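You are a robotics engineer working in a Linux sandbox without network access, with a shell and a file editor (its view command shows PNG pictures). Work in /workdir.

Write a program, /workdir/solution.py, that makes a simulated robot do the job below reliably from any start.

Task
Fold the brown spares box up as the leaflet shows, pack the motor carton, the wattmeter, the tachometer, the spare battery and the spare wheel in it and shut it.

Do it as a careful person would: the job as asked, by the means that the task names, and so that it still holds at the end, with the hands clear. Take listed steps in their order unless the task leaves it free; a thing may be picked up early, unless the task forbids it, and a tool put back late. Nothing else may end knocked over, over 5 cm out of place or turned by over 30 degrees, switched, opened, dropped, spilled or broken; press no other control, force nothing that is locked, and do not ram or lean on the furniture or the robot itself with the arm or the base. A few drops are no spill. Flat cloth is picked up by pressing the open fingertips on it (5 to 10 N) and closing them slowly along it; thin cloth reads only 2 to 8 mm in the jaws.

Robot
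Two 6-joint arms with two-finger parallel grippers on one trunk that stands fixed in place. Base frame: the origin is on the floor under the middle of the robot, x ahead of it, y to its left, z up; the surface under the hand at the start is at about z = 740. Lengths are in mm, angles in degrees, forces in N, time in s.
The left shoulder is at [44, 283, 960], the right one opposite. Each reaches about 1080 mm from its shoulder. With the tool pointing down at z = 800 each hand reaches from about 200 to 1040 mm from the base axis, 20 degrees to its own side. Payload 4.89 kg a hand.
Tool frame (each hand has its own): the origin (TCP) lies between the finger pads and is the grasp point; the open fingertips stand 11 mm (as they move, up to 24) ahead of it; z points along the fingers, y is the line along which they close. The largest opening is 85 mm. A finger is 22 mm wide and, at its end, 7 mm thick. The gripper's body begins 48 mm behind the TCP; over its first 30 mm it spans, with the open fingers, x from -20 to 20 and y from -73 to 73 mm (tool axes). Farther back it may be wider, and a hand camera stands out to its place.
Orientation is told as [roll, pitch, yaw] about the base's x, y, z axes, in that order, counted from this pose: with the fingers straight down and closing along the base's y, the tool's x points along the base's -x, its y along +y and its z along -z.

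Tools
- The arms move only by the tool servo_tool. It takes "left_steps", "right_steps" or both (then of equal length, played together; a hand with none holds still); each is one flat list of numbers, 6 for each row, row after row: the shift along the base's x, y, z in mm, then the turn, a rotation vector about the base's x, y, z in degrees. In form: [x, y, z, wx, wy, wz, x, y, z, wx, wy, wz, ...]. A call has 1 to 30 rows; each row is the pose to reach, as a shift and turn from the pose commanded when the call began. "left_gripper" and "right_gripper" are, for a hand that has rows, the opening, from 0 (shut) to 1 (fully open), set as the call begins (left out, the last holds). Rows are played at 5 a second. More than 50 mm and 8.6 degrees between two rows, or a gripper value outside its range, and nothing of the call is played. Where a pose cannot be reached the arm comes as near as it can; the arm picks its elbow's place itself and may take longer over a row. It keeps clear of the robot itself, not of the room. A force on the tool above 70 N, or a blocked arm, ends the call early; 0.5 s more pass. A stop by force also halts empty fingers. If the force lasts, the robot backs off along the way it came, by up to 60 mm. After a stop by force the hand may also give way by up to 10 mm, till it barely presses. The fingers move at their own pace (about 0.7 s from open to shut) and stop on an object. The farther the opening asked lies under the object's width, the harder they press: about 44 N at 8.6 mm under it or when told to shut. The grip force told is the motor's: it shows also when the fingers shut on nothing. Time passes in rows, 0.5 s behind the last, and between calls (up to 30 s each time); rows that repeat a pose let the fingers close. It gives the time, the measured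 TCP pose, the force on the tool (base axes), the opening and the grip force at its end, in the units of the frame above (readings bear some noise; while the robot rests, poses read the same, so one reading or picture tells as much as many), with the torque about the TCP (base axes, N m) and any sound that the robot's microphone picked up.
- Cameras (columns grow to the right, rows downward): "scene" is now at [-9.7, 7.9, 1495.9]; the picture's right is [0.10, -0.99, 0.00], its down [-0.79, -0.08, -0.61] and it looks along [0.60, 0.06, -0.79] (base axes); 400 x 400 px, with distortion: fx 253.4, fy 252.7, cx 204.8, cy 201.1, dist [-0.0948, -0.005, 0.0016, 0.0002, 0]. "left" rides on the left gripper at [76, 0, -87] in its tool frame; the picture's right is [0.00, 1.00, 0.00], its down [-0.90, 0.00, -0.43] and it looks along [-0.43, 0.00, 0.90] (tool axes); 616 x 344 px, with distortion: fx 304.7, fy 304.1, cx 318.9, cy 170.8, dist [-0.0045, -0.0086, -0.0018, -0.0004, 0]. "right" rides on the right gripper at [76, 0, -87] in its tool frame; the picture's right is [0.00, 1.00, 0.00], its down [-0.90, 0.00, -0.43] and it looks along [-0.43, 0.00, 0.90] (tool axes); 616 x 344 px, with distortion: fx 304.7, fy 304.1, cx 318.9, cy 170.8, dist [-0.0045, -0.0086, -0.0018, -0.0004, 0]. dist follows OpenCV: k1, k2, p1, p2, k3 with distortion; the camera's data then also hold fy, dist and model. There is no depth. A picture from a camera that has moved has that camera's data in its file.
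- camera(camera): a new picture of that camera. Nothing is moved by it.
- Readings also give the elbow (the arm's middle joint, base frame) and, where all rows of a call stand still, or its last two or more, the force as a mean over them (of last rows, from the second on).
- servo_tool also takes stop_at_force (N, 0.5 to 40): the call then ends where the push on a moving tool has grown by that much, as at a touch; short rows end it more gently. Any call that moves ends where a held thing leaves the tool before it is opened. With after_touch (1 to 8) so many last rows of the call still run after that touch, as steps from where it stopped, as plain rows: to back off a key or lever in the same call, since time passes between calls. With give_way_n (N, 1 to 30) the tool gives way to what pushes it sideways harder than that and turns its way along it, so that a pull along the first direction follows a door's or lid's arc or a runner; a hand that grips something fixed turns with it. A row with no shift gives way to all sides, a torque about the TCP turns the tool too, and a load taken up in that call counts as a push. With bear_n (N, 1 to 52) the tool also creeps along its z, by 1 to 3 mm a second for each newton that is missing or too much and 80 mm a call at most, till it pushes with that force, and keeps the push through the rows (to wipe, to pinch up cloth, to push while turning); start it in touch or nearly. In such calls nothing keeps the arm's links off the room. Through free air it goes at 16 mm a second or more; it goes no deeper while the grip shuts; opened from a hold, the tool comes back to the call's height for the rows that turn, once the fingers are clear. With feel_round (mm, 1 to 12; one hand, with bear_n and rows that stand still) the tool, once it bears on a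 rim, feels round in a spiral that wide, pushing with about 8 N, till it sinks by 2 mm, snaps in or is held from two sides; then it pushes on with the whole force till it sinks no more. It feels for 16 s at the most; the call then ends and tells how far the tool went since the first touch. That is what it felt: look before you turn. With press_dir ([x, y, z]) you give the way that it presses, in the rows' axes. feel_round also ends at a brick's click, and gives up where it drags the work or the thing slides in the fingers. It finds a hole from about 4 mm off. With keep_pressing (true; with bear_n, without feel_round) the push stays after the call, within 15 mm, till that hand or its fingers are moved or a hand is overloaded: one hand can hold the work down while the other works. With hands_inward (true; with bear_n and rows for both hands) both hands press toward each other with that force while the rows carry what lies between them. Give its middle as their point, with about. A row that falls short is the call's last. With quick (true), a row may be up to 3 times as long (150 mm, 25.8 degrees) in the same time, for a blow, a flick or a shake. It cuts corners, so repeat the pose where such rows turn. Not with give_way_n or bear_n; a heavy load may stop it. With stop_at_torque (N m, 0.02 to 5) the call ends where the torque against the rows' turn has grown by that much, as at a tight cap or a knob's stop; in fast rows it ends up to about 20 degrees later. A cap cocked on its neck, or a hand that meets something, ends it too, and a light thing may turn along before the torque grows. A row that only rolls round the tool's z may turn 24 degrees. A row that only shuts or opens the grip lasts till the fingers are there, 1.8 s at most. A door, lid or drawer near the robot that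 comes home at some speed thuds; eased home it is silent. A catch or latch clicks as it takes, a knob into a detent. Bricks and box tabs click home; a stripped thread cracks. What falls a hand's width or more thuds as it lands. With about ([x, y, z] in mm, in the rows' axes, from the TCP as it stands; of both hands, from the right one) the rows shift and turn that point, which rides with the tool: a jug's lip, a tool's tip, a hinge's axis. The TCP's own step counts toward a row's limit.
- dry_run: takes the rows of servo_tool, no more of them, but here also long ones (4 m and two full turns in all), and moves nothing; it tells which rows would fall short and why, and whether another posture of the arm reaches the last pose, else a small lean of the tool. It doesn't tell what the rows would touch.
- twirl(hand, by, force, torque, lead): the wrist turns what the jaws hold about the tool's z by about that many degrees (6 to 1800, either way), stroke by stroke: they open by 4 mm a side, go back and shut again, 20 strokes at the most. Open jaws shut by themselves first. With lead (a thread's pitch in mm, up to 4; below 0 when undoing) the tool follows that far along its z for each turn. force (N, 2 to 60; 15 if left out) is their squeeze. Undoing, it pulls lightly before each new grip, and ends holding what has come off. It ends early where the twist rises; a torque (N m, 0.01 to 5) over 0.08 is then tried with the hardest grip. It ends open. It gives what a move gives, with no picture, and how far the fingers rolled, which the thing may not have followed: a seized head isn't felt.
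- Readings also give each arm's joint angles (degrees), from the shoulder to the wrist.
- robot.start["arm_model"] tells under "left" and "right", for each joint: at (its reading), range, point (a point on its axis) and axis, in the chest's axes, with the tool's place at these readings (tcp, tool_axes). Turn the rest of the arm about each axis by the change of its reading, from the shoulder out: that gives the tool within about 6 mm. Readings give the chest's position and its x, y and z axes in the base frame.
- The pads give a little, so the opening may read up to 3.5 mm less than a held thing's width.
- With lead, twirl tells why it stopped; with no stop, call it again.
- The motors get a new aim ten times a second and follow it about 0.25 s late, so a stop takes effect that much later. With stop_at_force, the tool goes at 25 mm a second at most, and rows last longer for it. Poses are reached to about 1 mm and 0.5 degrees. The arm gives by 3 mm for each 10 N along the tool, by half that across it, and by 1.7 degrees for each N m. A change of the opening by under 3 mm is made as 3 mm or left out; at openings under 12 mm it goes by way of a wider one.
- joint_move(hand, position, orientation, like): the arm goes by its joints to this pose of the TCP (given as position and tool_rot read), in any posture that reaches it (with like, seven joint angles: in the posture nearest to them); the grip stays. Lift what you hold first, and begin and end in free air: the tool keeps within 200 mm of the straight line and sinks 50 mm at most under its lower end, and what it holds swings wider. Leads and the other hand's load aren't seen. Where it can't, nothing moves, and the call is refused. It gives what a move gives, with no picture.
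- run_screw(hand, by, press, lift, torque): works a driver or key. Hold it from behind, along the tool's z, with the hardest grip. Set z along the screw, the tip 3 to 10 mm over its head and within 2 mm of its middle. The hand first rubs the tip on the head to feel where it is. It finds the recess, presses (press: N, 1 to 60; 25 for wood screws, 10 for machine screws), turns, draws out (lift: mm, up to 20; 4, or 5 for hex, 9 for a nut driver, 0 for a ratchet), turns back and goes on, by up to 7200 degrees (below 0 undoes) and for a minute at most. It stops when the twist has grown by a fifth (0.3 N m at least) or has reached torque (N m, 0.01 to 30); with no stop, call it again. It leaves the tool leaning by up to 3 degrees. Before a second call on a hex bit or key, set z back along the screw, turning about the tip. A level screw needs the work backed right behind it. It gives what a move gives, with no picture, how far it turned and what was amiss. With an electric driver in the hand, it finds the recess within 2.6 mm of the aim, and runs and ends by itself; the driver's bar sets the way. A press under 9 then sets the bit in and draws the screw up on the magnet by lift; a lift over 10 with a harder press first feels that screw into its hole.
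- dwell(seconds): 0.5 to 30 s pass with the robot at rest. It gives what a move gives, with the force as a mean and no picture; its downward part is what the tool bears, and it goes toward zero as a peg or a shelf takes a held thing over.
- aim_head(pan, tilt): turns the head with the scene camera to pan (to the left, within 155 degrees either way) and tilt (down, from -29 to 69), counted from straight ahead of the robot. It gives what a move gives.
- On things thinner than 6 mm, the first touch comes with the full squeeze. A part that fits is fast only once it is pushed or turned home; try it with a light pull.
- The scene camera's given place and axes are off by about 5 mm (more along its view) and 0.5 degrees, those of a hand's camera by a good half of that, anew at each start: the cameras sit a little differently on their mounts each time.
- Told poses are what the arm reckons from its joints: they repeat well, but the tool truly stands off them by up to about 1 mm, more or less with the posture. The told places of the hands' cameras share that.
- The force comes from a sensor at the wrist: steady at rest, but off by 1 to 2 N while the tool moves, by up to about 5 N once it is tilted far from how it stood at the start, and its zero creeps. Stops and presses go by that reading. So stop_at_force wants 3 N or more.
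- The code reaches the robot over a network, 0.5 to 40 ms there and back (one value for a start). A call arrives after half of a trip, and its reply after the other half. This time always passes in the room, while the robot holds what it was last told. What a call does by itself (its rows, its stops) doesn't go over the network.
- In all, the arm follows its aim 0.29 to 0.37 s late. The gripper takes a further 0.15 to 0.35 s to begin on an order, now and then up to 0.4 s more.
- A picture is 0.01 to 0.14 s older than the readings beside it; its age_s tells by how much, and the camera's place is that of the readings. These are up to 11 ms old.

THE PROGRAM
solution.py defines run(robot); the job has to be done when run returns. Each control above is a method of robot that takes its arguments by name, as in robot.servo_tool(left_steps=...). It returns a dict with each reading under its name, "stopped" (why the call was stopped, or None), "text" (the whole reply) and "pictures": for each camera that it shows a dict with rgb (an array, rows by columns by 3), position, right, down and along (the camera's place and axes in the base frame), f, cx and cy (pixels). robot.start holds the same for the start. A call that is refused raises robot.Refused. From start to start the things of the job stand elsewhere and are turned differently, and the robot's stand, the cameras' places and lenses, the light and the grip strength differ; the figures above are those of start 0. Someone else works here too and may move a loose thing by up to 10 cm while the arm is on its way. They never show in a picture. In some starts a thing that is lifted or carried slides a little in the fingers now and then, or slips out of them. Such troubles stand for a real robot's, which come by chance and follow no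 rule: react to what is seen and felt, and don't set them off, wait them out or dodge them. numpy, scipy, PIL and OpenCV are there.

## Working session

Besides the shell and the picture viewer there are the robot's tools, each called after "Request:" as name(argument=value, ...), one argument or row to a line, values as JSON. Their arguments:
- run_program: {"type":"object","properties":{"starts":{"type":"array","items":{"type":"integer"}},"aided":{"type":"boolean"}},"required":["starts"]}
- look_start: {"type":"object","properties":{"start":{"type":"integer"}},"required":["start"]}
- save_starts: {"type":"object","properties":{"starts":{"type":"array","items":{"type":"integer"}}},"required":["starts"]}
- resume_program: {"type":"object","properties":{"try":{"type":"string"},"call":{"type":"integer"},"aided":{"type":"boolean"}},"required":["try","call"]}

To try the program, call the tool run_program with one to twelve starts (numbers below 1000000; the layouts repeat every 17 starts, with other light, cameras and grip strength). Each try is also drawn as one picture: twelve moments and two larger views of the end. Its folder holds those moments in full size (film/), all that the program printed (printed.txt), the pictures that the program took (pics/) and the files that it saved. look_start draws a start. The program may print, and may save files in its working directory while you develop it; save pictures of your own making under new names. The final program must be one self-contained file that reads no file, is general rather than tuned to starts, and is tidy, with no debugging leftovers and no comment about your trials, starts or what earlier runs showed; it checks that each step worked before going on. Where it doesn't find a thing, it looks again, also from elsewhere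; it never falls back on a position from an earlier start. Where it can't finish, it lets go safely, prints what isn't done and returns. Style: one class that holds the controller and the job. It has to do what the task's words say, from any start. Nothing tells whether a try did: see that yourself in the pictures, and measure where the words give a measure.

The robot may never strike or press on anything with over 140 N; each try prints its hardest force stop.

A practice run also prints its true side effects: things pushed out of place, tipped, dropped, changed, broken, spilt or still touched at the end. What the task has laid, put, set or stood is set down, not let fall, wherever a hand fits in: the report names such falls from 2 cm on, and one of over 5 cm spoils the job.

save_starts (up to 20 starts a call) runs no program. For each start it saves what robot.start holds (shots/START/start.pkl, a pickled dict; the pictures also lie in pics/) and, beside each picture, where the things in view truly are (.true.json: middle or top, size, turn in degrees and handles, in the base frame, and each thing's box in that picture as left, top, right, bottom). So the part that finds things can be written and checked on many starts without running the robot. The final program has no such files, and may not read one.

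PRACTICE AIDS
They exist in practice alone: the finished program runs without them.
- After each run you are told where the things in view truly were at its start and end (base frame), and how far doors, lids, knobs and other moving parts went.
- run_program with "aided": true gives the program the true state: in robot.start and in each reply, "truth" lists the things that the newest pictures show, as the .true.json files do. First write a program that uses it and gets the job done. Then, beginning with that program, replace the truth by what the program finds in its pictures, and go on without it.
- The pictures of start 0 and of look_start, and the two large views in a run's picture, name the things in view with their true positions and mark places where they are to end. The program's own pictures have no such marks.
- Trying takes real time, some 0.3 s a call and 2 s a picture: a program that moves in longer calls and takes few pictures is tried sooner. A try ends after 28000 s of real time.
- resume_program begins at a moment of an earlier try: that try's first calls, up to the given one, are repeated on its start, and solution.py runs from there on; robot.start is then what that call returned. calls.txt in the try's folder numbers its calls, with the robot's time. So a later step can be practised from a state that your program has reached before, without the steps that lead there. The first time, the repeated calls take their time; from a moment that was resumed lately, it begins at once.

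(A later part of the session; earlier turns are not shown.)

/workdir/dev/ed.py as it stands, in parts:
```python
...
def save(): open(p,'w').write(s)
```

View /workdir/pics/m.png

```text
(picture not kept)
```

Request:
run_program(
  starts=[2027,2028,2029,2030,2031],
)

```text
start 2027: the program ran to its end; ended at 872 s after 391 calls; force stops 0; side effects: none; picture: runs/068_start2027/film.png
truly, at the start (base frame, mm): brown spares box middle [696.0, -43.0, 756.0], turned -180.0 degrees; motor carton middle [783.0, 311.0, 766.0], turned -90.0 degrees; brown spares box inside top [696.0, -45.0, 758.0], turned -180.0 degrees; wattmeter middle [693.0, 310.0, 765.0], turned -90.0 degrees; tachometer middle [603.0, 309.0, 765.0], turned -90.0 degrees; spare battery middle [871.0, 191.0, 761.0], turned 80.0 degrees; spare wheel middle [614.0, 211.0, 763.0], turned -90.0 degrees; brown spares box right back ear middle [579.0, -167.0, 756.0], turned to 0.0 degrees (shut 90.0, open 0.0); brown spares box right side middle [577.0, -44.0, 756.0], turned to 0.0 degrees (shut 90.0, open 0.0); brown spares box back wall middle [697.0, -167.0, 756.0], turned to -0.0 degrees (shut 90.0, open 0.0); packing board middle [691.0, -85.0, 747.0], turned -90.0 degrees; brown spares box right lid wing middle [590.0, -289.0, 756.0], turned to 0.0 degrees (shut 90.0, open 0.0); brown spares box right front ear middle [577.0, 78.0, 756.0], turned to -0.0 degrees (shut 90.0, open 0.0); brown spares box lid middle [698.0, -285.0, 756.0], turned to 0.0 degrees (shut 90.0, open 0.0); brown spares box front wall middle [695.0, 80.0, 756.0], turned to -0.0 degrees (shut 90.0, open 0.0); brown spares box left back ear middle [815.0, -165.0, 756.0], turned to 0.0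 degrees (shut 90.0, open 0.0)
truly, at the end (base frame, mm): brown spares box middle [646.0, -56.0, 756.0], turned -179.0 degrees; motor carton middle [596.0, -27.0, 769.0], turned -180.0 degrees; brown spares box inside top [646.0, -58.0, 758.0], turned -179.0 degrees; wattmeter middle [702.0, -105.0, 768.0], turned -88.0 degrees; tachometer middle [591.0, -107.0, 768.0], turned -90.0 degrees; spare battery middle [647.0, -93.0, 775.0], turned 91.0 degrees; spare wheel middle [677.0, -13.0, 766.0], turned -120.0 degrees; brown spares box wall top middle [645.0, 37.0, 810.0], turned to 84.3 degrees (shut 90.0, open 0.0); brown spares box lid middle [646.0, -63.0, 807.0], turned to 93.6 degrees (shut 90.0, open 0.0); brown spares box front wall middle [645.0, 41.0, 783.0], turned to 89.5 degrees (shut 90.0, open 0.0); brown spares box inner wall middle [645.0, 34.0, 784.0], turned to 94.9 degrees (shut 90.0, open 0.0); brown spares box lid flap middle [645.0, 29.0, 783.0], turned to 86.2 degrees (shut 90.0, open 0.0); brown spares box left lid wing middle [731.0, -59.0, 786.0], turned to 94.7 degrees (shut 90.0, open 0.0); brown spares box right lid wing middle [560.0, -61.0, 786.0], turned to 91.9 degrees (shut 90.0, open 0.0); brown spares box left side middle [737.0, -55.0, 783.0], turned to 89.5 degrees (shut 90.0, open 0.0); brown spares box right side middle [554.0, -57.0, 783.0], turned to 89.5 degrees (shut 90.0, open 0.0)
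truly, parts that move: brown spares box right back ear turns from 90 (shut) to 0 (open) degrees: 0 at the start, -30.4 to 155.1 on the way, 88.6 at the end; brown spares box right side turns from 90 (shut) to 0 (open) degrees: 0 at the start, 0 to 147.5 on the way, 89.5 at the end; brown spares box back wall turns from 90 (shut) to 0 (open) degrees: -0 at the start, -0 to 90.5 on the way, 36.2 at the end; brown spares box right lid wing turns from 90 (shut) to 0 (open) degrees: 0 at the start, 0 to 157.4 on the way, 91.9 at the end; brown spares box right front ear turns from 90 (shut) to 0 (open) degrees: -0 at the start, -30.5 to 147 on the way, 89.6 at the end; brown spares box lid turns from 90 (shut) to 0 (open) degrees: 0 at the start, -0.1 to 93.6 on the way, 93.6 at the end; brown spares box front wall turns from 90 (shut) to 0 (open) degrees: -0 at the start, -0 to 92.9 on the way, 89.5 at the end; brown spares box left back ear turns from 90 (shut) to 0 (open) degrees: 0 at the start, -27.9 to 153 on the way, 87.3 at the end
The box is folded, packed and shut.

start 2028: the program ran to its end; ended at 886 s after 393 calls; force stops 0; side effects: none; picture: runs/068_start2028/film.png
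truly, at the start (base frame, mm): brown spares box middle [677.0, 57.0, 756.0], turned 180.0 degrees; motor carton middle [769.0, 409.0, 766.0], turned -90.0 degrees; brown spares box inside top [677.0, 55.0, 758.0], turned 180.0 degrees; wattmeter middle [679.0, 410.0, 765.0], turned -90.0 degrees; tachometer middle [589.0, 411.0, 765.0], turned -90.0 degrees; spare battery middle [827.0, 286.0, 766.0], turned -32.0 degrees; spare wheel middle [599.0, 313.0, 763.0], turned -90.0 degrees; brown spares box right back ear middle [558.0, -65.0, 756.0], turned to 0.0 degrees (shut 90.0, open 0.0); brown spares box right side middle [558.0, 58.0, 756.0], turned to 0.0 degrees (shut 90.0, open 0.0); brown spares box back wall middle [676.0, -66.0, 756.0], turned to -0.0 degrees (shut 90.0, open 0.0); packing board middle [671.0, 15.0, 747.0], turned -90.0 degrees; brown spares box right lid wing middle [567.0, -187.0, 756.0], turned to 0.0 degrees (shut 90.0, open 0.0); brown spares box lid middle [675.0, -184.0, 756.0], turned to 0.0 degrees (shut 90.0, open 0.0); brown spares box right front ear middle [560.0, 180.0, 756.0], turned to -0.0 degrees (shut 90.0, open 0.0); brown spares box left back ear middle [794.0, -67.0, 756.0], turned to 0.0 degrees (shut 90.0, open 0.0); brown spares box front wall middle [678.0, 180.0, 756.0], turned to -0.0 degrees (shut 90.0, open 0.0)
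truly, at the end (base frame, mm): brown spares box middle [678.0, 97.0, 756.0], turned 179.0 degrees; motor carton middle [630.0, 129.0, 769.0], turned 1.0 degrees; brown spares box inside top [678.0, 95.0, 758.0], turned 179.0 degrees; wattmeter middle [733.0, 48.0, 768.0], turned -89.0 degrees; tachometer middle [622.0, 50.0, 768.0], turned -92.0 degrees; spare battery middle [678.0, 51.0, 769.0], turned -91.0 degrees; spare wheel middle [710.0, 140.0, 766.0], turned -122.0 degrees; brown spares box wall top middle [679.0, 190.0, 810.0], turned to 84.8 degrees (shut 90.0, open 0.0); brown spares box lid middle [678.0, 90.0, 807.0], turned to 93.6 degrees (shut 90.0, open 0.0); brown spares box front wall middle [679.0, 194.0, 783.0], turned to 89.5 degrees (shut 90.0, open 0.0); brown spares box inner wall middle [679.0, 186.0, 784.0], turned to 94.4 degrees (shut 90.0, open 0.0); brown spares box lid flap middle [679.0, 182.0, 783.0], turned to 86.2 degrees (shut 90.0, open 0.0); brown spares box left lid wing middle [763.0, 92.0, 786.0], turned to 95.2 degrees (shut 90.0, open 0.0); brown spares box right lid wing middle [592.0, 94.0, 786.0], turned to 93.4 degrees (shut 90.0, open 0.0); brown spares box left side middle [770.0, 96.0, 783.0], turned to 89.5 degrees (shut 90.0, open 0.0); brown spares box right side middle [586.0, 98.0, 783.0], turned to 89.5 degrees (shut 90.0, open 0.0)
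truly, parts that move: brown spares box right back ear turns from 90 (shut) to 0 (open) degrees: 0 at the start, -27.9 to 154.5 on the way, 88 at the end; brown spares box right side turns from 90 (shut) to 0 (open) degrees: 0 at the start, 0 to 146.9 on the way, 89.5 at the end; brown spares box back wall turns from 90 (shut) to 0 (open) degrees: -0 at the start, -0.1 to 90.5 on the way, 33.2 at the end; brown spares box right lid wing turns from 90 (shut) to 0 (open) degrees: 0 at the start, 0 to 159.8 on the way, 93.4 at the end; brown spares box lid turns from 90 (shut) to 0 (open) degrees: 0 at the start, -0.4 to 93.6 on the way, 93.6 at the end; brown spares box right front ear turns from 90 (shut) to 0 (open) degrees: -0 at the start, -27.9 to 146.5 on the way, 89.6 at the end; brown spares box left back ear turns from 90 (shut) to 0 (open) degrees: 0 at the start, -27.3 to 153 on the way, 87.2 at the end; brown spares box front wall turns from 90 (shut) to 0 (open) degrees: -0 at the start, -0 to 92.8 on the way, 89.5 at the end
The box is folded, packed and shut.

start 2029: the program ran to its end; ended at 866 s after 395 calls; force stops 0; side effects: none; picture: runs/068_start2029/film.png
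truly, at the start (base frame, mm): brown spares box middle [735.0, 26.0, 756.0], turned 180.0 degrees; motor carton middle [826.0, 379.0, 766.0], turned -90.0 degrees; brown spares box inside top [735.0, 25.0, 758.0], turned 180.0 degrees; wattmeter middle [736.0, 380.0, 765.0], turned -90.0 degrees; tachometer middle [646.0, 380.0, 765.0], turned -90.0 degrees; spare battery middle [824.0, 288.0, 766.0], turned -104.0 degrees; spare wheel middle [656.0, 282.0, 763.0], turned -90.0 degrees; brown spares box right back ear middle [616.0, -96.0, 756.0], turned to 0.0 degrees (shut 90.0, open 0.0); brown spares box back wall middle [734.0, -97.0, 756.0], turned to -0.0 degrees (shut 90.0, open 0.0); brown spares box right side middle [617.0, 27.0, 756.0], turned to 0.0 degrees (shut 90.0, open 0.0); brown spares box right lid wing middle [626.0, -218.0, 756.0], turned to 0.0 degrees (shut 90.0, open 0.0); packing board middle [730.0, -15.0, 747.0], turned -90.0 degrees; brown spares box lid middle [734.0, -215.0, 756.0], turned to 0.0 degrees (shut 90.0, open 0.0); brown spares box left back ear middle [852.0, -97.0, 756.0], turned to 0.0 degrees (shut 90.0, open 0.0); brown spares box right front ear middle [617.0, 149.0, 756.0], turned to -0.0 degrees (shut 90.0, open 0.0); brown spares box left lid wing middle [842.0, -219.0, 756.0], turned to 0.0 degrees (shut 90.0, open 0.0)
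truly, at the end (base frame, mm): brown spares box middle [688.0, 62.0, 756.0], turned 180.0 degrees; motor carton middle [639.0, 98.0, 769.0], turned -179.0 degrees; brown spares box inside top [688.0, 60.0, 758.0], turned 180.0 degrees; wattmeter middle [745.0, 11.0, 768.0], turned -88.0 degrees; tachometer middle [631.0, 12.0, 768.0], turned -91.0 degrees; spare battery middle [687.0, 16.0, 769.0], turned -90.0 degrees; spare wheel middle [718.0, 106.0, 766.0], turned -121.0 degrees; brown spares box wall top middle [688.0, 155.0, 810.0], turned to 85.4 degrees (shut 90.0, open 0.0); brown spares box lid middle [688.0, 55.0, 808.0], turned to 93.2 degrees (shut 90.0, open 0.0); brown spares box front wall middle [688.0, 159.0, 783.0], turned to 89.5 degrees (shut 90.0, open 0.0); brown spares box inner wall middle [688.0, 152.0, 784.0], turned to 93.8 degrees (shut 90.0, open 0.0); brown spares box lid flap middle [688.0, 147.0, 784.0], turned to 86.6 degrees (shut 90.0, open 0.0); brown spares box left lid wing middle [773.0, 58.0, 787.0], turned to 94.4 degrees (shut 90.0, open 0.0); brown spares box right lid wing middle [601.0, 58.0, 787.0], turned to 92.0 degrees (shut 90.0, open 0.0); brown spares box left side middle [780.0, 62.0, 783.0], turned to 89.4 degrees (shut 90.0, open 0.0); brown spares box right side middle [596.0, 62.0, 783.0], turned to 89.4 degrees (shut 90.0, open 0.0)
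truly, parts that move: brown spares box right back ear turns from 90 (shut) to 0 (open) degrees: 0 at the start, -27.9 to 155 on the way, 88.2 at the end; brown spares box back wall turns from 90 (shut) to 0 (open) degrees: -0 at the start, -0.1 to 90.5 on the way, 36 at the end; brown spares box right side turns from 90 (shut) to 0 (open) degrees: 0 at the start, 0 to 146.8 on the way, 89.4 at the end; brown spares box right lid wing turns from 90 (shut) to 0 (open) degrees: 0 at the start, 0 to 157.7 on the way, 92 at the end; brown spares box lid turns from 90 (shut) to 0 (open) degrees: 0 at the start, -0.2 to 93.2 on the way, 93.2 at the end; brown spares box left back ear turns from 90 (shut) to 0 (open) degrees: 0 at the start, -26.2 to 151.9 on the way, 86.5 at the end; brown spares box right front ear turns from 90 (shut) to 0 (open) degrees: -0 at the start, -27.9 to 148 on the way, 89.6 at the end; brown spares box left lid wing turns from 90 (shut) to 0 (open) degrees: 0 at the start, 0 to 161.8 on the way, 94.4 at the end
The box is folded, packed and shut.

start 2030: the program ran to its end; ended at 935 s after 420 calls; force stops 0; side effects: none; picture: runs/068_start2030/film.png
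truly, at the start (base frame, mm): brown spares box middle [743.0, -117.0, 756.0], turned -180.0 degrees; motor carton middle [832.0, 236.0, 766.0], turned -90.0 degrees; brown spares box inside top [743.0, -119.0, 758.0], turned -180.0 degrees; wattmeter middle [742.0, 236.0, 765.0], turned -90.0 degrees; tachometer middle [652.0, 236.0, 765.0], turned -90.0 degrees; spare battery middle [805.0, 141.0, 766.0], turned 0.0 degrees; spare wheel middle [662.0, 138.0, 763.0], turned -90.0 degrees; brown spares box right side middle [625.0, -117.0, 756.0], turned to 0.0 degrees (shut 90.0, open 0.0); brown spares box right back ear middle [625.0, -240.0, 756.0], turned to 0.0 degrees (shut 90.0, open 0.0); brown spares box right front ear middle [625.0, 5.0, 756.0], turned to -0.0 degrees (shut 90.0, open 0.0); packing board middle [738.0, -159.0, 747.0], turned -90.0 degrees; brown spares box back wall middle [743.0, -240.0, 756.0], turned to -0.0 degrees (shut 90.0, open 0.0); brown spares box right lid wing middle [635.0, -362.0, 756.0], turned to 0.0 degrees (shut 90.0, open 0.0); brown spares box front wall middle [743.0, 6.0, 756.0], turned to -0.0 degrees (shut 90.0, open 0.0); brown spares box wall top middle [743.0, 36.0, 756.0], turned to -0.0 degrees (shut 90.0, open 0.0); brown spares box lid middle [743.0, -358.0, 756.0], turned to 0.0 degrees (shut 90.0, open 0.0)
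truly, at the end (base frame, mm): brown spares box middle [693.0, -101.0, 756.0], turned -180.0 degrees; motor carton middle [648.0, -70.0, 769.0], turned 0.0 degrees; brown spares box inside top [693.0, -103.0, 758.0], turned -180.0 degrees; wattmeter middle [750.0, -149.0, 768.0], turned 92.0 degrees; tachometer middle [637.0, -148.0, 768.0], turned 89.0 degrees; spare battery middle [693.0, -145.0, 769.0], turned -90.0 degrees; spare wheel middle [724.0, -57.0, 766.0], turned -122.0 degrees; brown spares box wall top middle [693.0, -8.0, 810.0], turned to 82.6 degrees (shut 90.0, open 0.0); brown spares box lid middle [693.0, -108.0, 808.0], turned to 93.1 degrees (shut 90.0, open 0.0); brown spares box front wall middle [693.0, -4.0, 783.0], turned to 89.5 degrees (shut 90.0, open 0.0); brown spares box inner wall middle [693.0, -11.0, 784.0], turned to 96.6 degrees (shut 90.0, open 0.0); brown spares box lid flap middle [693.0, -16.0, 784.0], turned to 86.8 degrees (shut 90.0, open 0.0); brown spares box left lid wing middle [778.0, -104.0, 787.0], turned to 94.8 degrees (shut 90.0, open 0.0); brown spares box right lid wing middle [607.0, -105.0, 787.0], turned to 91.7 degrees (shut 90.0, open 0.0); brown spares box left side middle [785.0, -101.0, 783.0], turned to 89.4 degrees (shut 90.0, open 0.0); brown spares box right side middle [601.0, -102.0, 783.0], turned to 89.7 degrees (shut 90.0, open 0.0)
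truly, parts that move: brown spares box right side turns from 90 (shut) to 0 (open) degrees: 0 at the start, 0 to 146.9 on the way, 89.7 at the end; brown spares box right back ear turns from 90 (shut) to 0 (open) degrees: 0 at the start, -27.9 to 155.4 on the way, 88.5 at the end; brown spares box right front ear turns from 90 (shut) to 0 (open) degrees: -0 at the start, -27.9 to 149.9 on the way, 89.6 at the end; brown spares box back wall turns from 90 (shut) to 0 (open) degrees: -0 at the start, -0.2 to 90.5 on the way, 36.1 at the end; brown spares box right lid wing turns from 90 (shut) to 0 (open) degrees: 0 at the start, 0 to 157.2 on the way, 91.7 at the end; brown spares box front wall turns from 90 (shut) to 0 (open) degrees: -0 at the start, -0 to 94.6 on the way, 89.5 at the end; brown spares box wall top turns from 90 (shut) to 0 (open) degrees: -0 at the start, -0 to 84 on the way, 82.6 at the end; brown spares box lid turns from 90 (shut) to 0 (open) degrees: 0 at the start, -0.2 to 93.1 on the way, 93.1 at the end
Trying to fold and lock the front wall: the inner wall did not roll in.
The box is folded, packed and shut.

start 2031: the program ran to its end; ended at 846 s after 386 calls; force stops 0; side effects: none; picture: runs/068_start2031/film.png
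truly, at the start (base frame, mm): brown spares box middle [639.0, -103.0, 756.0], turned 178.0 degrees; motor carton middle [738.0, 248.0, 766.0], turned -92.0 degrees; brown spares box inside top [639.0, -105.0, 758.0], turned 178.0 degrees; wattmeter middle [648.0, 250.0, 765.0], turned -92.0 degrees; tachometer middle [558.0, 252.0, 765.0], turned -92.0 degrees; spare battery middle [756.0, 137.0, 766.0], turned -21.0 degrees; spare wheel middle [566.0, 154.0, 763.0], turned -92.0 degrees; packing board middle [633.0, -145.0, 747.0], turned -92.0 degrees; brown spares box back wall middle [636.0, -226.0, 756.0], turned to -0.0 degrees (shut 90.0, open 0.0); brown spares box right side middle [521.0, -100.0, 756.0], turned to 0.0 degrees (shut 90.0, open 0.0); brown spares box right back ear middle [518.0, -223.0, 756.0], turned to 0.0 degrees (shut 90.0, open 0.0); brown spares box left side middle [757.0, -106.0, 756.0], turned to 0.0 degrees (shut 90.0, open 0.0); brown spares box left back ear middle [754.0, -229.0, 756.0], turned to 0.0 degrees (shut 90.0, open 0.0); brown spares box front wall middle [642.0, 20.0, 756.0], turned to -0.0 degrees (shut 90.0, open 0.0); brown spares box right front ear middle [524.0, 22.0, 756.0], turned to -0.0 degrees (shut 90.0, open 0.0); brown spares box wall top middle [643.0, 50.0, 756.0], turned to -0.0 degrees (shut 90.0, open 0.0)
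truly, at the end (base frame, mm): brown spares box middle [657.0, -108.0, 756.0], turned 179.0 degrees; motor carton middle [611.0, -76.0, 769.0], turned 179.0 degrees; brown spares box inside top [657.0, -110.0, 758.0], turned 179.0 degrees; wattmeter middle [712.0, -161.0, 768.0], turned 90.0 degrees; tachometer middle [600.0, -155.0, 768.0], turned -93.0 degrees; spare battery middle [656.0, -155.0, 769.0], turned -92.0 degrees; spare wheel middle [689.0, -65.0, 766.0], turned -121.0 degrees; brown spares box wall top middle [659.0, -15.0, 810.0], turned to 84.5 degrees (shut 90.0, open 0.0); brown spares box lid middle [657.0, -115.0, 808.0], turned to 93.1 degrees (shut 90.0, open 0.0); brown spares box front wall middle [659.0, -12.0, 783.0], turned to 89.5 degrees (shut 90.0, open 0.0); brown spares box inner wall middle [659.0, -19.0, 784.0], turned to 94.7 degrees (shut 90.0, open 0.0); brown spares box lid flap middle [659.0, -23.0, 784.0], turned to 86.8 degrees (shut 90.0, open 0.0); brown spares box left lid wing middle [742.0, -114.0, 787.0], turned to 94.7 degrees (shut 90.0, open 0.0); brown spares box right lid wing middle [571.0, -110.0, 787.0], turned to 92.6 degrees (shut 90.0, open 0.0); brown spares box left side middle [749.0, -110.0, 783.0], turned to 89.5 degrees (shut 90.0, open 0.0); brown spares box right side middle [565.0, -106.0, 783.0], turned to 89.5 degrees (shut 90.0, open 0.0)
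truly, parts that move: brown spares box back wall turns from 90 (shut) to 0 (open) degrees: -0 at the start, -0 to 90.5 on the way, 36.2 at the end; brown spares box right side turns from 90 (shut) to 0 (open) degrees: 0 at the start, 0 to 147.3 on the way, 89.5 at the end; brown spares box right back ear turns from 90 (shut) to 0 (open) degrees: 0 at the start, -29.3 to 155.6 on the way, 88.9 at the end; brown spares box left side turns from 90 (shut) to 0 (open) degrees: 0 at the start, 0 to 146.8 on the way, 89.5 at the end; brown spares box left back ear turns from 90 (shut) to 0 (open) degrees: 0 at the start, -27.9 to 152.5 on the way, 87 at the end; brown spares box front wall turns from 90 (shut) to 0 (open) degrees: -0 at the start, -0 to 93.2 on the way, 89.5 at the end; brown spares box right front ear turns from 90 (shut) to 0 (open) degrees: -0 at the start, -29.4 to 150.3 on the way, 89.6 at the end; brown spares box wall top turns from 90 (shut) to 0 (open) degrees: -0 at the start, -0 to 85.1 on the way, 84.5 at the end
Trying to pack the wattmeter: a finger came down on the wattmeter.
The box is folded, packed and shut.
```

```bash
cd /workdir && ls -la solution.py sol/core_066.py && wc -l solution.py && python3 -m py_compile solution.py && echo compiled && grep -nE "truth|open\(|imwrite|imread|pickle|\.save\(" solution.py | head; ls -d runs/068_* runs/067_* runs/066_*; ls runs/068_* | head -30
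```

```text
-rw-r--r-- 1 agent agent 82270 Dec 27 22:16 sol/core_066.py
-rw-r--r-- 1 agent agent 82270 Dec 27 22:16 solution.py
1557 solution.py
compiled
runs/066_start2015
runs/066_start2016
runs/066_start2017
runs/066_start2018
runs/066_start2019
runs/066_start2020
runs/067_start2021
runs/067_start2022
runs/067_start2023
runs/067_start2024
runs/067_start2025
runs/067_start2026
runs/068_start2027
runs/068_start2028
runs/068_start2029
runs/068_start2030
runs/068_start2031
runs/068_start2027:
calls.txt
film
film.png
pics
printed.txt
solution.py

runs/068_start2028:
calls.txt
film
film.png
pics
printed.txt
solution.py

runs/068_start2029:
calls.txt
film
film.png
pics
printed.txt
solution.py

runs/068_start2030:
calls.txt
film
film.png
pics
printed.txt
```

```bash
cd /workdir && cmp solution.py sol/core_066.py && for d in runs/066_* runs/067_* runs/068_*; do cmp -s solution.py $d/solution.py && echo "$d same" || echo "$d DIFFERENT"; done; for d in runs/068_*; do echo "== $d"; ls $d/film | tr '\n' ' '; echo; ls $d/pics/*.png | tail -3; tail -8 $d/printed.txt; done
```

```text
runs/066_start2015 same
runs/066_start2016 same
runs/066_start2017 same
runs/066_start2018 same
runs/066_start2019 same
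runs/066_start2020 same
runs/067_start2021 same
runs/067_start2022 same
runs/067_start2023 same
runs/067_start2024 same
runs/067_start2025 same
runs/067_start2026 same
runs/068_start2027 same
runs/068_start2028 same
runs/068_start2029 same
runs/068_start2030 same
runs/068_start2031 same
== runs/068_start2027
00_0s.png 01_44s.png 02_69s.png 03_108s.png 04_142s.png 05_205s.png 06_265s.png 07_367s.png 08_458s.png 09_636s.png 10_748s.png 11_872s.png 
runs/068_start2027/pics/424_left.png
runs/068_start2027/pics/426_left.png
runs/068_start2027/pics/441_right.png
The box is folded, packed and shut.
== runs/068_start2028
00_0s.png 01_45s.png 02_69s.png 03_105s.png 04_156s.png 05_207s.png 06_291s.png 07_366s.png 08_511s.png 09_705s.png 10_786s.png 11_886s.png 
runs/068_start2028/pics/427_left.png
runs/068_start2028/pics/429_left.png
runs/068_start2028/pics/444_right.png
The box is folded, packed and shut.
== runs/068_start2029
00_0s.png 01_43s.png 02_67s.png 03_104s.png 04_138s.png 05_204s.png 06_261s.png 07_369s.png 08_457s.png 09_638s.png 10_746s.png 11_866s.png 
runs/068_start2029/pics/428_left.png
runs/068_start2029/pics/430_left.png
runs/068_start2029/pics/445_right.png
The box is folded, packed and shut.
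== runs/068_start2030
00_0s.png 01_44s.png 02_68s.png 03_108s.png 04_159s.png 05_228s.png 06_295s.png 07_410s.png 08_571s.png 09_747s.png 10_831s.png 11_935s.png 
runs/068_start2030/pics/455_left.png
runs/068_start2030/pics/457_left.png
runs/068_start2030/pics/472_right.png
Trying to fold and lock the front wall: the inner wall did not roll in.
The box is folded, packed and shut.
== runs/068_start2031
00_0s.png 01_44s.png 02_68s.png 03_107s.png 04_139s.png 05_200s.png 06_254s.png 07_356s.png 08_451s.png 09_625s.png 10_731s.png 11_846s.png 
runs/068_start2031/pics/419_left.png
runs/068_start2031/pics/421_left.png
runs/068_start2031/pics/436_right.png
Trying to pack the wattmeter: a finger came down on the wattmeter.
The box is folded, packed and shut.
```

```bash
cd /workdir && python3 - <<'E'
import glob
from PIL import Image, ImageDraw
ds=sorted(glob.glob('runs/068_*'))
W,H=400,400
im=Image.new('RGB',(W*5,H*2),'white')
for i,d in enumerate(ds):
    ps=sorted(glob.glob(d+'/pics/*.png'))[-2:]
    for j,p in enumerate(ps):
        a=Image.open(p).convert('RGB'); a.thumbnail((W,H))
        im.paste(a,(i*W,j*H))
        ImageDraw.Draw(im).text((i*W+4,j*H+4),d[-4:]+' '+p.split('/')[-1],fill='red')
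im.save('/tmp/m068.png')
E
```

```text
(no output)
```

View /tmp/m068.png

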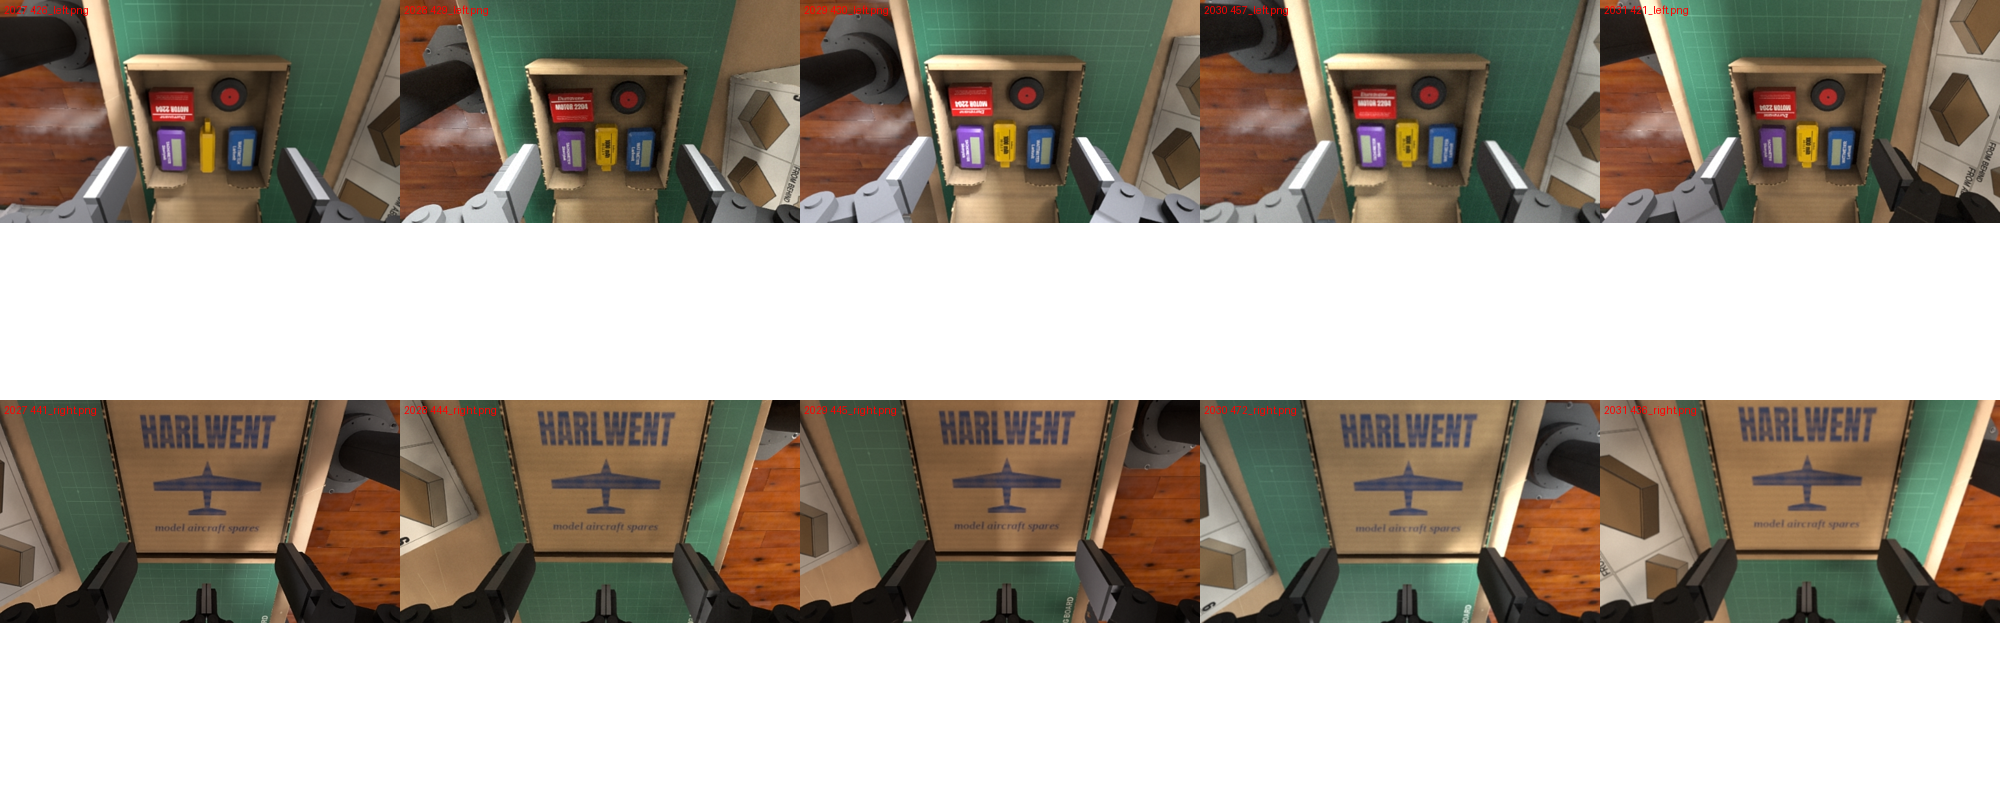

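```bash
cd /workdir && ls runs/068_start2027/pics/*.png | sed 's#.*/##' | tr '\n' ' '; echo; cat runs/068_start2027/printed.txt; grep -n "battery" solution.py | head -20
```

```text
000_left.png 000_right.png 000_scene.png 002_right.png 005_right.png 007_right.png 010_right.png 012_right.png 020_left.png 023_left.png 025_left.png 028_left.png 031_left.png 033_left.png 037_right.png 043_right.png 060_right.png 062_right.png 067_right.png 083_right.png 085_left.png 089_left.png 091_left.png 093_left.png 096_right.png 098_right.png 108_left.png 113_left.png 121_left.png 125_left.png 129_left.png 136_left.png 139_right.png 143_right.png 151_right.png 154_right.png 158_right.png 166_right.png 170_left.png 174_left.png 220_right.png 223_right.png 231_right.png 235_right.png 243_right.png 255_right.png 260_right.png 273_right.png 276_right.png 280_right.png 295_right.png 297_right.png 301_right.png 315_right.png 317_right.png 321_right.png 331_right.png 336_left.png 340_left.png 346_left.png 353_left.png 355_left.png 362_left.png 369_left.png 371_left.png 377_left.png 385_left.png 391_left.png 398_left.png 407_left.png 409_left.png 415_left.png 422_left.png 424_left.png 426_left.png 441_right.png 
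The box is folded, packed and shut.
68:    "spare battery": ((34, 68), 0.62, (88, 34, 22), (88, 34, 22), (0, -43), 90),
1401:        """Pushes the two meters to the sides, which opens a berth between them. Without it the battery lies on top."""
1541:            ("pack the spare battery", self.pack_spare, "spare battery"),
```

View /workdir/runs/068_start2027/film.png

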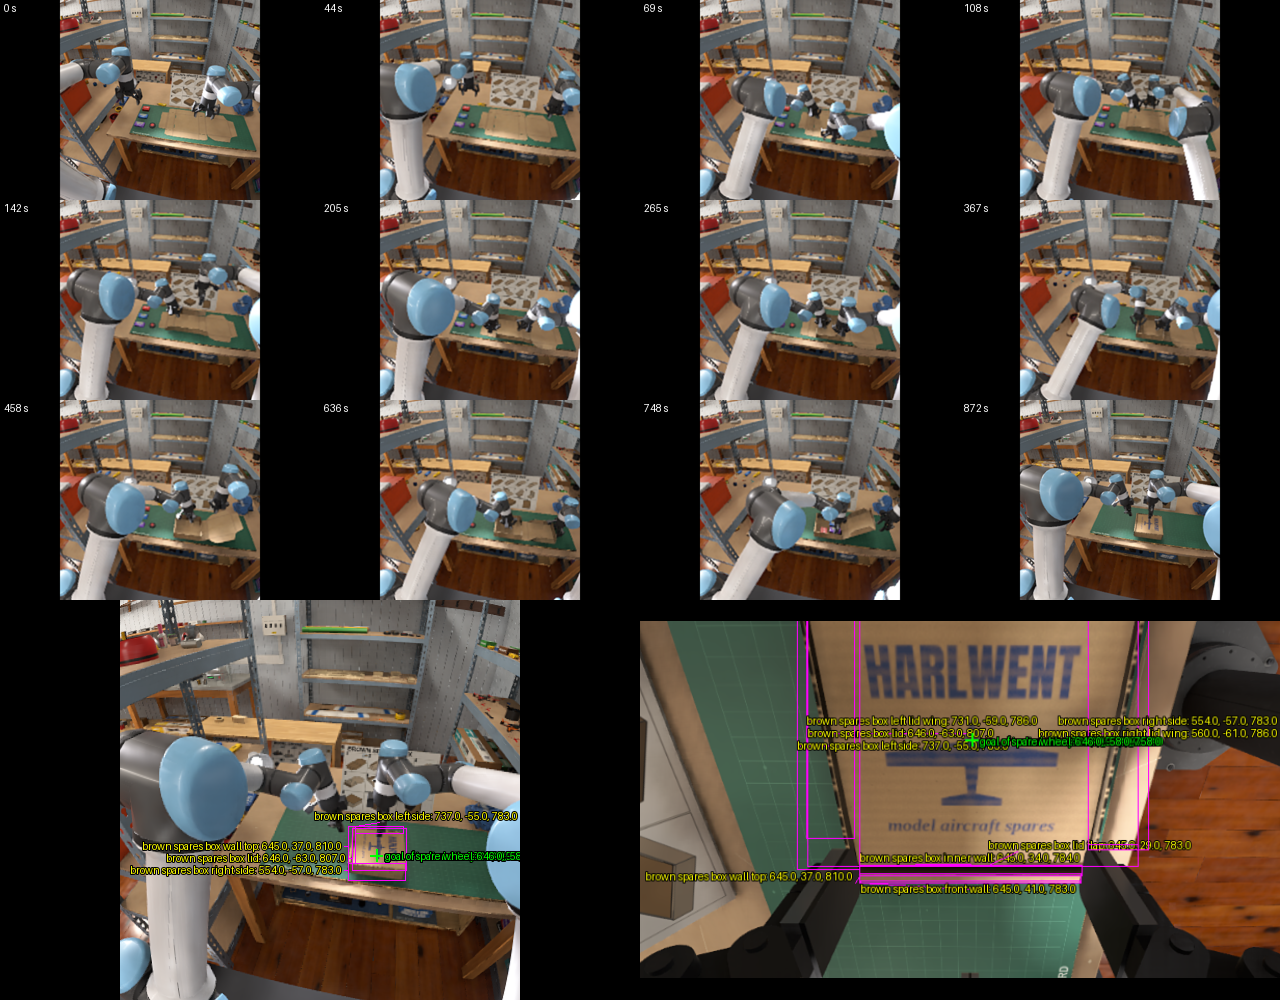

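View /workdir/runs/068_start2027/pics/426_left.png

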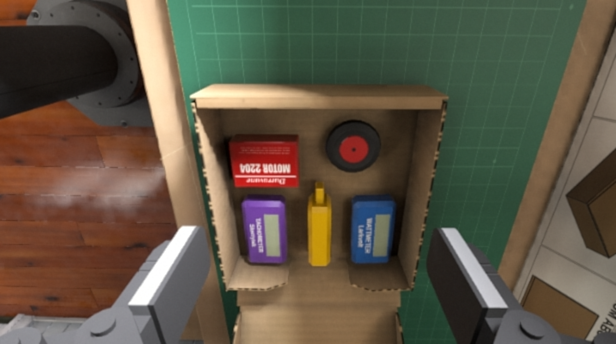

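```bash
cd /workdir && python3 - <<'E'
from PIL import Image, ImageDraw
ns=['377_left','385_left','391_left','398_left','407_left','409_left']
im=Image.new('RGB',(616*3,344*2),'white')
for i,n in enumerate(ns):
    a=Image.open(f'runs/068_start2027/pics/{n}.png').convert('RGB')
    im.paste(a,((i%3)*616,(i//3)*344))
    ImageDraw.Draw(im).text(((i%3)*616+4,(i//3)*344+4),n,fill='red')
im.save('/tmp/b2027.png')
E
sed -n 388,412p runs/068_start2027/calls.txt | cut -c1-260; sed -n 1270,1430p solution.py
```

```text
388 868.8 s servo_tool
389 870.7 s servo_tool
390 870.7 s camera
391 872.1 s servo_tool
        def cost(choice):
            twist, pitch, roll = choice
            poses = [pose(*choice, height) for height in (4, 45, 85)]
            balls = self.hand_balls(self.scout, poses, width + 14)
            return (10 * max(self.strain(self.scout, poses) + 5, 0) + 20 * max(4 - self.gap(balls, others), 0)
                    + 10 * max(12 - self.room_gap(balls), 0) + pitch * 2 + roll ** 2 / 2 + abs(twist + 45) / 10)

        choice = min(itertools.product(twists, range(0, 41, 8), range(-15, 16, 5)), key=cost)
        return pose(*choice, z), choice[1]

    def hover_over(self, name):
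        """Brings the hand over the spare and looks again, till two looks agree."""
        self.seek_spare(name)
        for _ in range(4):
            pose, _ = self.grasp_pose(name, 85)
            last = self.spares.pop(name)
            self.travel(self.scout, pose, FULL)
            self.note_spares(self.picture(self.scout))
            self.seek_spare(name)
            if np.linalg.norm((self.spares[name] - last)[:2]) < 20:
                return
        raise RuntimeError(f"the {name} does not keep its place")

    def pick_spare(self, name):
        """Returns how high the hand's tip is over the spare's underside, and the hand's pitch."""
        hand, (_, width, height) = self.scout, SPARES[name][3]
        self.hover_over(name)
        floor = self.floor_under(vec(*self.spares[name][:2], 0)) - self.board_z
        (tip, R), pitch = self.grasp_pose(name, floor + 4)
        self.make_room(hand, [(tip, R)], FULL)
        self.travel(hand, (vec(*tip[:2], 80), R), width + 20, height=80)
        self.move(hand, [(tip + Z * (height + 6), R)], step=15)
        if self.move(hand, [(tip, R)], step=5, stop_at_force=7):
            if self.tip(hand)[2] - tip[2] > 5 + max(-floor, 0):
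                raise RuntimeError(f"a finger came down on the {name}")
            self.shift(hand, 3 * Z)
        self.stay(hand, 0, hold=5)
        if min(abs(self.opening(hand) - side + 1) for side in (width, height)) > 5.5:
            self.stay(hand, max(width, self.opening(hand)) + 10)
            raise RuntimeError(f"the {name} was not gripped squarely")
        self.carrying = self.aim(hand)
        del self.spares[name]
        return self.tip(hand)[2] - floor, pitch

    def carry(self, name, pose):
        if self.travel(self.scout, pose, height=pose[0][2]) or self.opening(self.scout) < 12:
            self.carrying = None
            self.tumbled.add(name)
            raise RuntimeError(f"the {name} slipped from the fingers")

    def lower(self, hand, tip, R):
        """Lowers what the hand holds to this pose or till it rests. Tells how far above the pose that is."""
        self.move(hand, [(tip + 14 * Z, R)], step=12, stop_at_force=10)
        for _ in range(2):
            if not self.move(hand, [(tip - 5 * Z, R)], step=3, stop_at_force=6) or self.tip(hand)[2] < tip[2] + 3:
                break
        return self.tip(hand)[2] - tip[2]

    def let_go(self, hand):
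        self.carrying = None
        self.stay(hand, self.opening(hand) + 7)
        self.shift(hand, (85 - self.tip(hand)[2]) * Z)

    def pack_spare(self, name, tries):
        *_, (_, width, height), berth, way = SPARES[name]
        berth = vec(*berth, 0)
        self.seek_spare(name)
        self.draw_from_walls(name)
        if self.is_inside(name):        # it slipped from the fingers over the box
            return
        hand, (grip_height, pitch) = self.scout, self.pick_spare(name)
        twist = 180 - way if pitch and berth @ tool(-way)[:, 0] < 0 else -way     # a pitched hand leans over the tray
        R, along = pitched(twist, pitch), tool(twist)[:, 0]
        clearance = 76 if grip_height < 8 else 86
        above = Z * (grip_height + clearance)
        self.carry(name, (berth + above, R))
        pic = self.picture(hand)
        seen = self.find_spare(pic, name, self.board_z + clearance)
        off_centre = 0 if seen is None else (self.to_box(vec(*seen[:2], 0)) - berth) @ along
        self.fit_box([pic], 1, reaches=(5, 3))
        if not self.borne_out(pic, 15):
            self.survey(hand, TRAY_VIEWS)
        headroom = RIM - 2 * CARD - (width + height - self.opening(hand))
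        for share in (1, 0.8, 0.5):
            tip = berth * share - along * off_centre * (abs(off_centre) > 4)
            self.carry(name, (tip + above, R))
            if self.lower(hand, tip + Z * (CARD + grip_height), R) < min(headroom, 27):
                break
        else:
            raise RuntimeError(f"the {name} found no room")
        self.let_go(hand)
        if self.lies_outside(name):
            raise RuntimeError(f"the {name} is not in the box")

    def look_into_tray(self, names):
        for name in names:
            self.spares.pop(name, None)
        for view in TRAY_VIEWS:
            self.note_spares(self.survey(self.scout, [view] + TRAY_VIEWS))
            if all(name in self.spares for name in names):
                return

    def lies_outside(self, name):
        """A spare that was set down in the box and is seen neither there nor elsewhere is hidden by another."""
        if name not in self.spares:
            self.look_into_tray([name])
        return (name in self.spares or self.look_for(name)) and not self.is_inside(name)

    def wall_gap(self, name):
        """How far a spare in the box lies from where the wings and the flap go down."""
        middle, yaw = self.spare_in_box(name)
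        length, width, _ = SPARES[name][3]
        reach = np.abs(turn(Z * yaw)) @ vec(length, width, 0) / 2 if length > width else width / 2
        return 82 - max((abs(middle) + reach)[0], (middle + reach)[1])

    def draw_from_walls(self, name):
        """A fingertip on its top draws a spare in the box toward the middle, till it is clear of the walls."""
        gap = 7 if name in self.tumbled else -1
        for _ in range(3):
            if not self.is_inside(name) or self.wall_gap(name) >= gap:
                return
            hand, middle, height = self.scout, self.spare_in_box(name)[0], SPARES[name][3][2]
            middle = np.clip(middle, -72, 72)
            way = -unit(middle) * min(gap + 10 - self.wall_gap(name), np.linalg.norm(middle))
            self.travel(hand, (middle + 70 * Z, tool(-90)), 0)
            self.move(hand, [(middle + Z * height, tool(-90))], step=4, stop_at_force=4)
            self.move(hand, [(self.aim(hand)[0] + way, tool(-90))], step=3, bear_n=6, press_dir=[0, 0, -1])
            self.shift(hand, (85 - self.tip(hand)[2]) * Z)
            self.look_into_tray([name])

    def spread_meters(self, tries):
        """Pushes the two meters to the sides, which opens a berth between them. Without it the battery lies on top."""
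        hand, R = self.scout, tool(-90)
        self.travel(hand, (vec(0, -49, 34), R), 0)
        if not self.move(hand, [(vec(0, -49, 9), R)], step=5, stop_at_force=7):
            self.move(hand, [(vec(u, -49, 9), R) for u in (-24.5, 24.5, 0)], step=8)
        self.shift(hand, 70 * Z)

    def check_packing(self, tries):
        self.look_into_tray(SPARES)
        for name in SPARES:
            if self.lies_outside(name):
                self.pack_spare(name, tries)
            self.draw_from_walls(name)

    # ------------------------------------------------------------------ shutting

    @staticmethod
    def on_lid(angle):
        """The leaning fingers on the lid's outer face, with the lid this far from shut."""
        point = vec(0, -96.5, RIM) + turn(U * angle) @ vec(0, 150, CARD / 2)
        return holding(point, tool(-90, 45), vec(PAD if angle > 45 else -PAD, 0, 0))

    @staticmethod
    def tuck_pose(v, z, lean):
        return holding(vec(0, v, z), tool(-90, -lean), vec(-PAD, 0, 0))

    def shut_lid(self, tries):
        """The right hand brings the lid over; the left stops the box from sliding and tucks the flap in."""
        if not tries:
            self.survey(self.scout, TRAY_VIEWS)
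```

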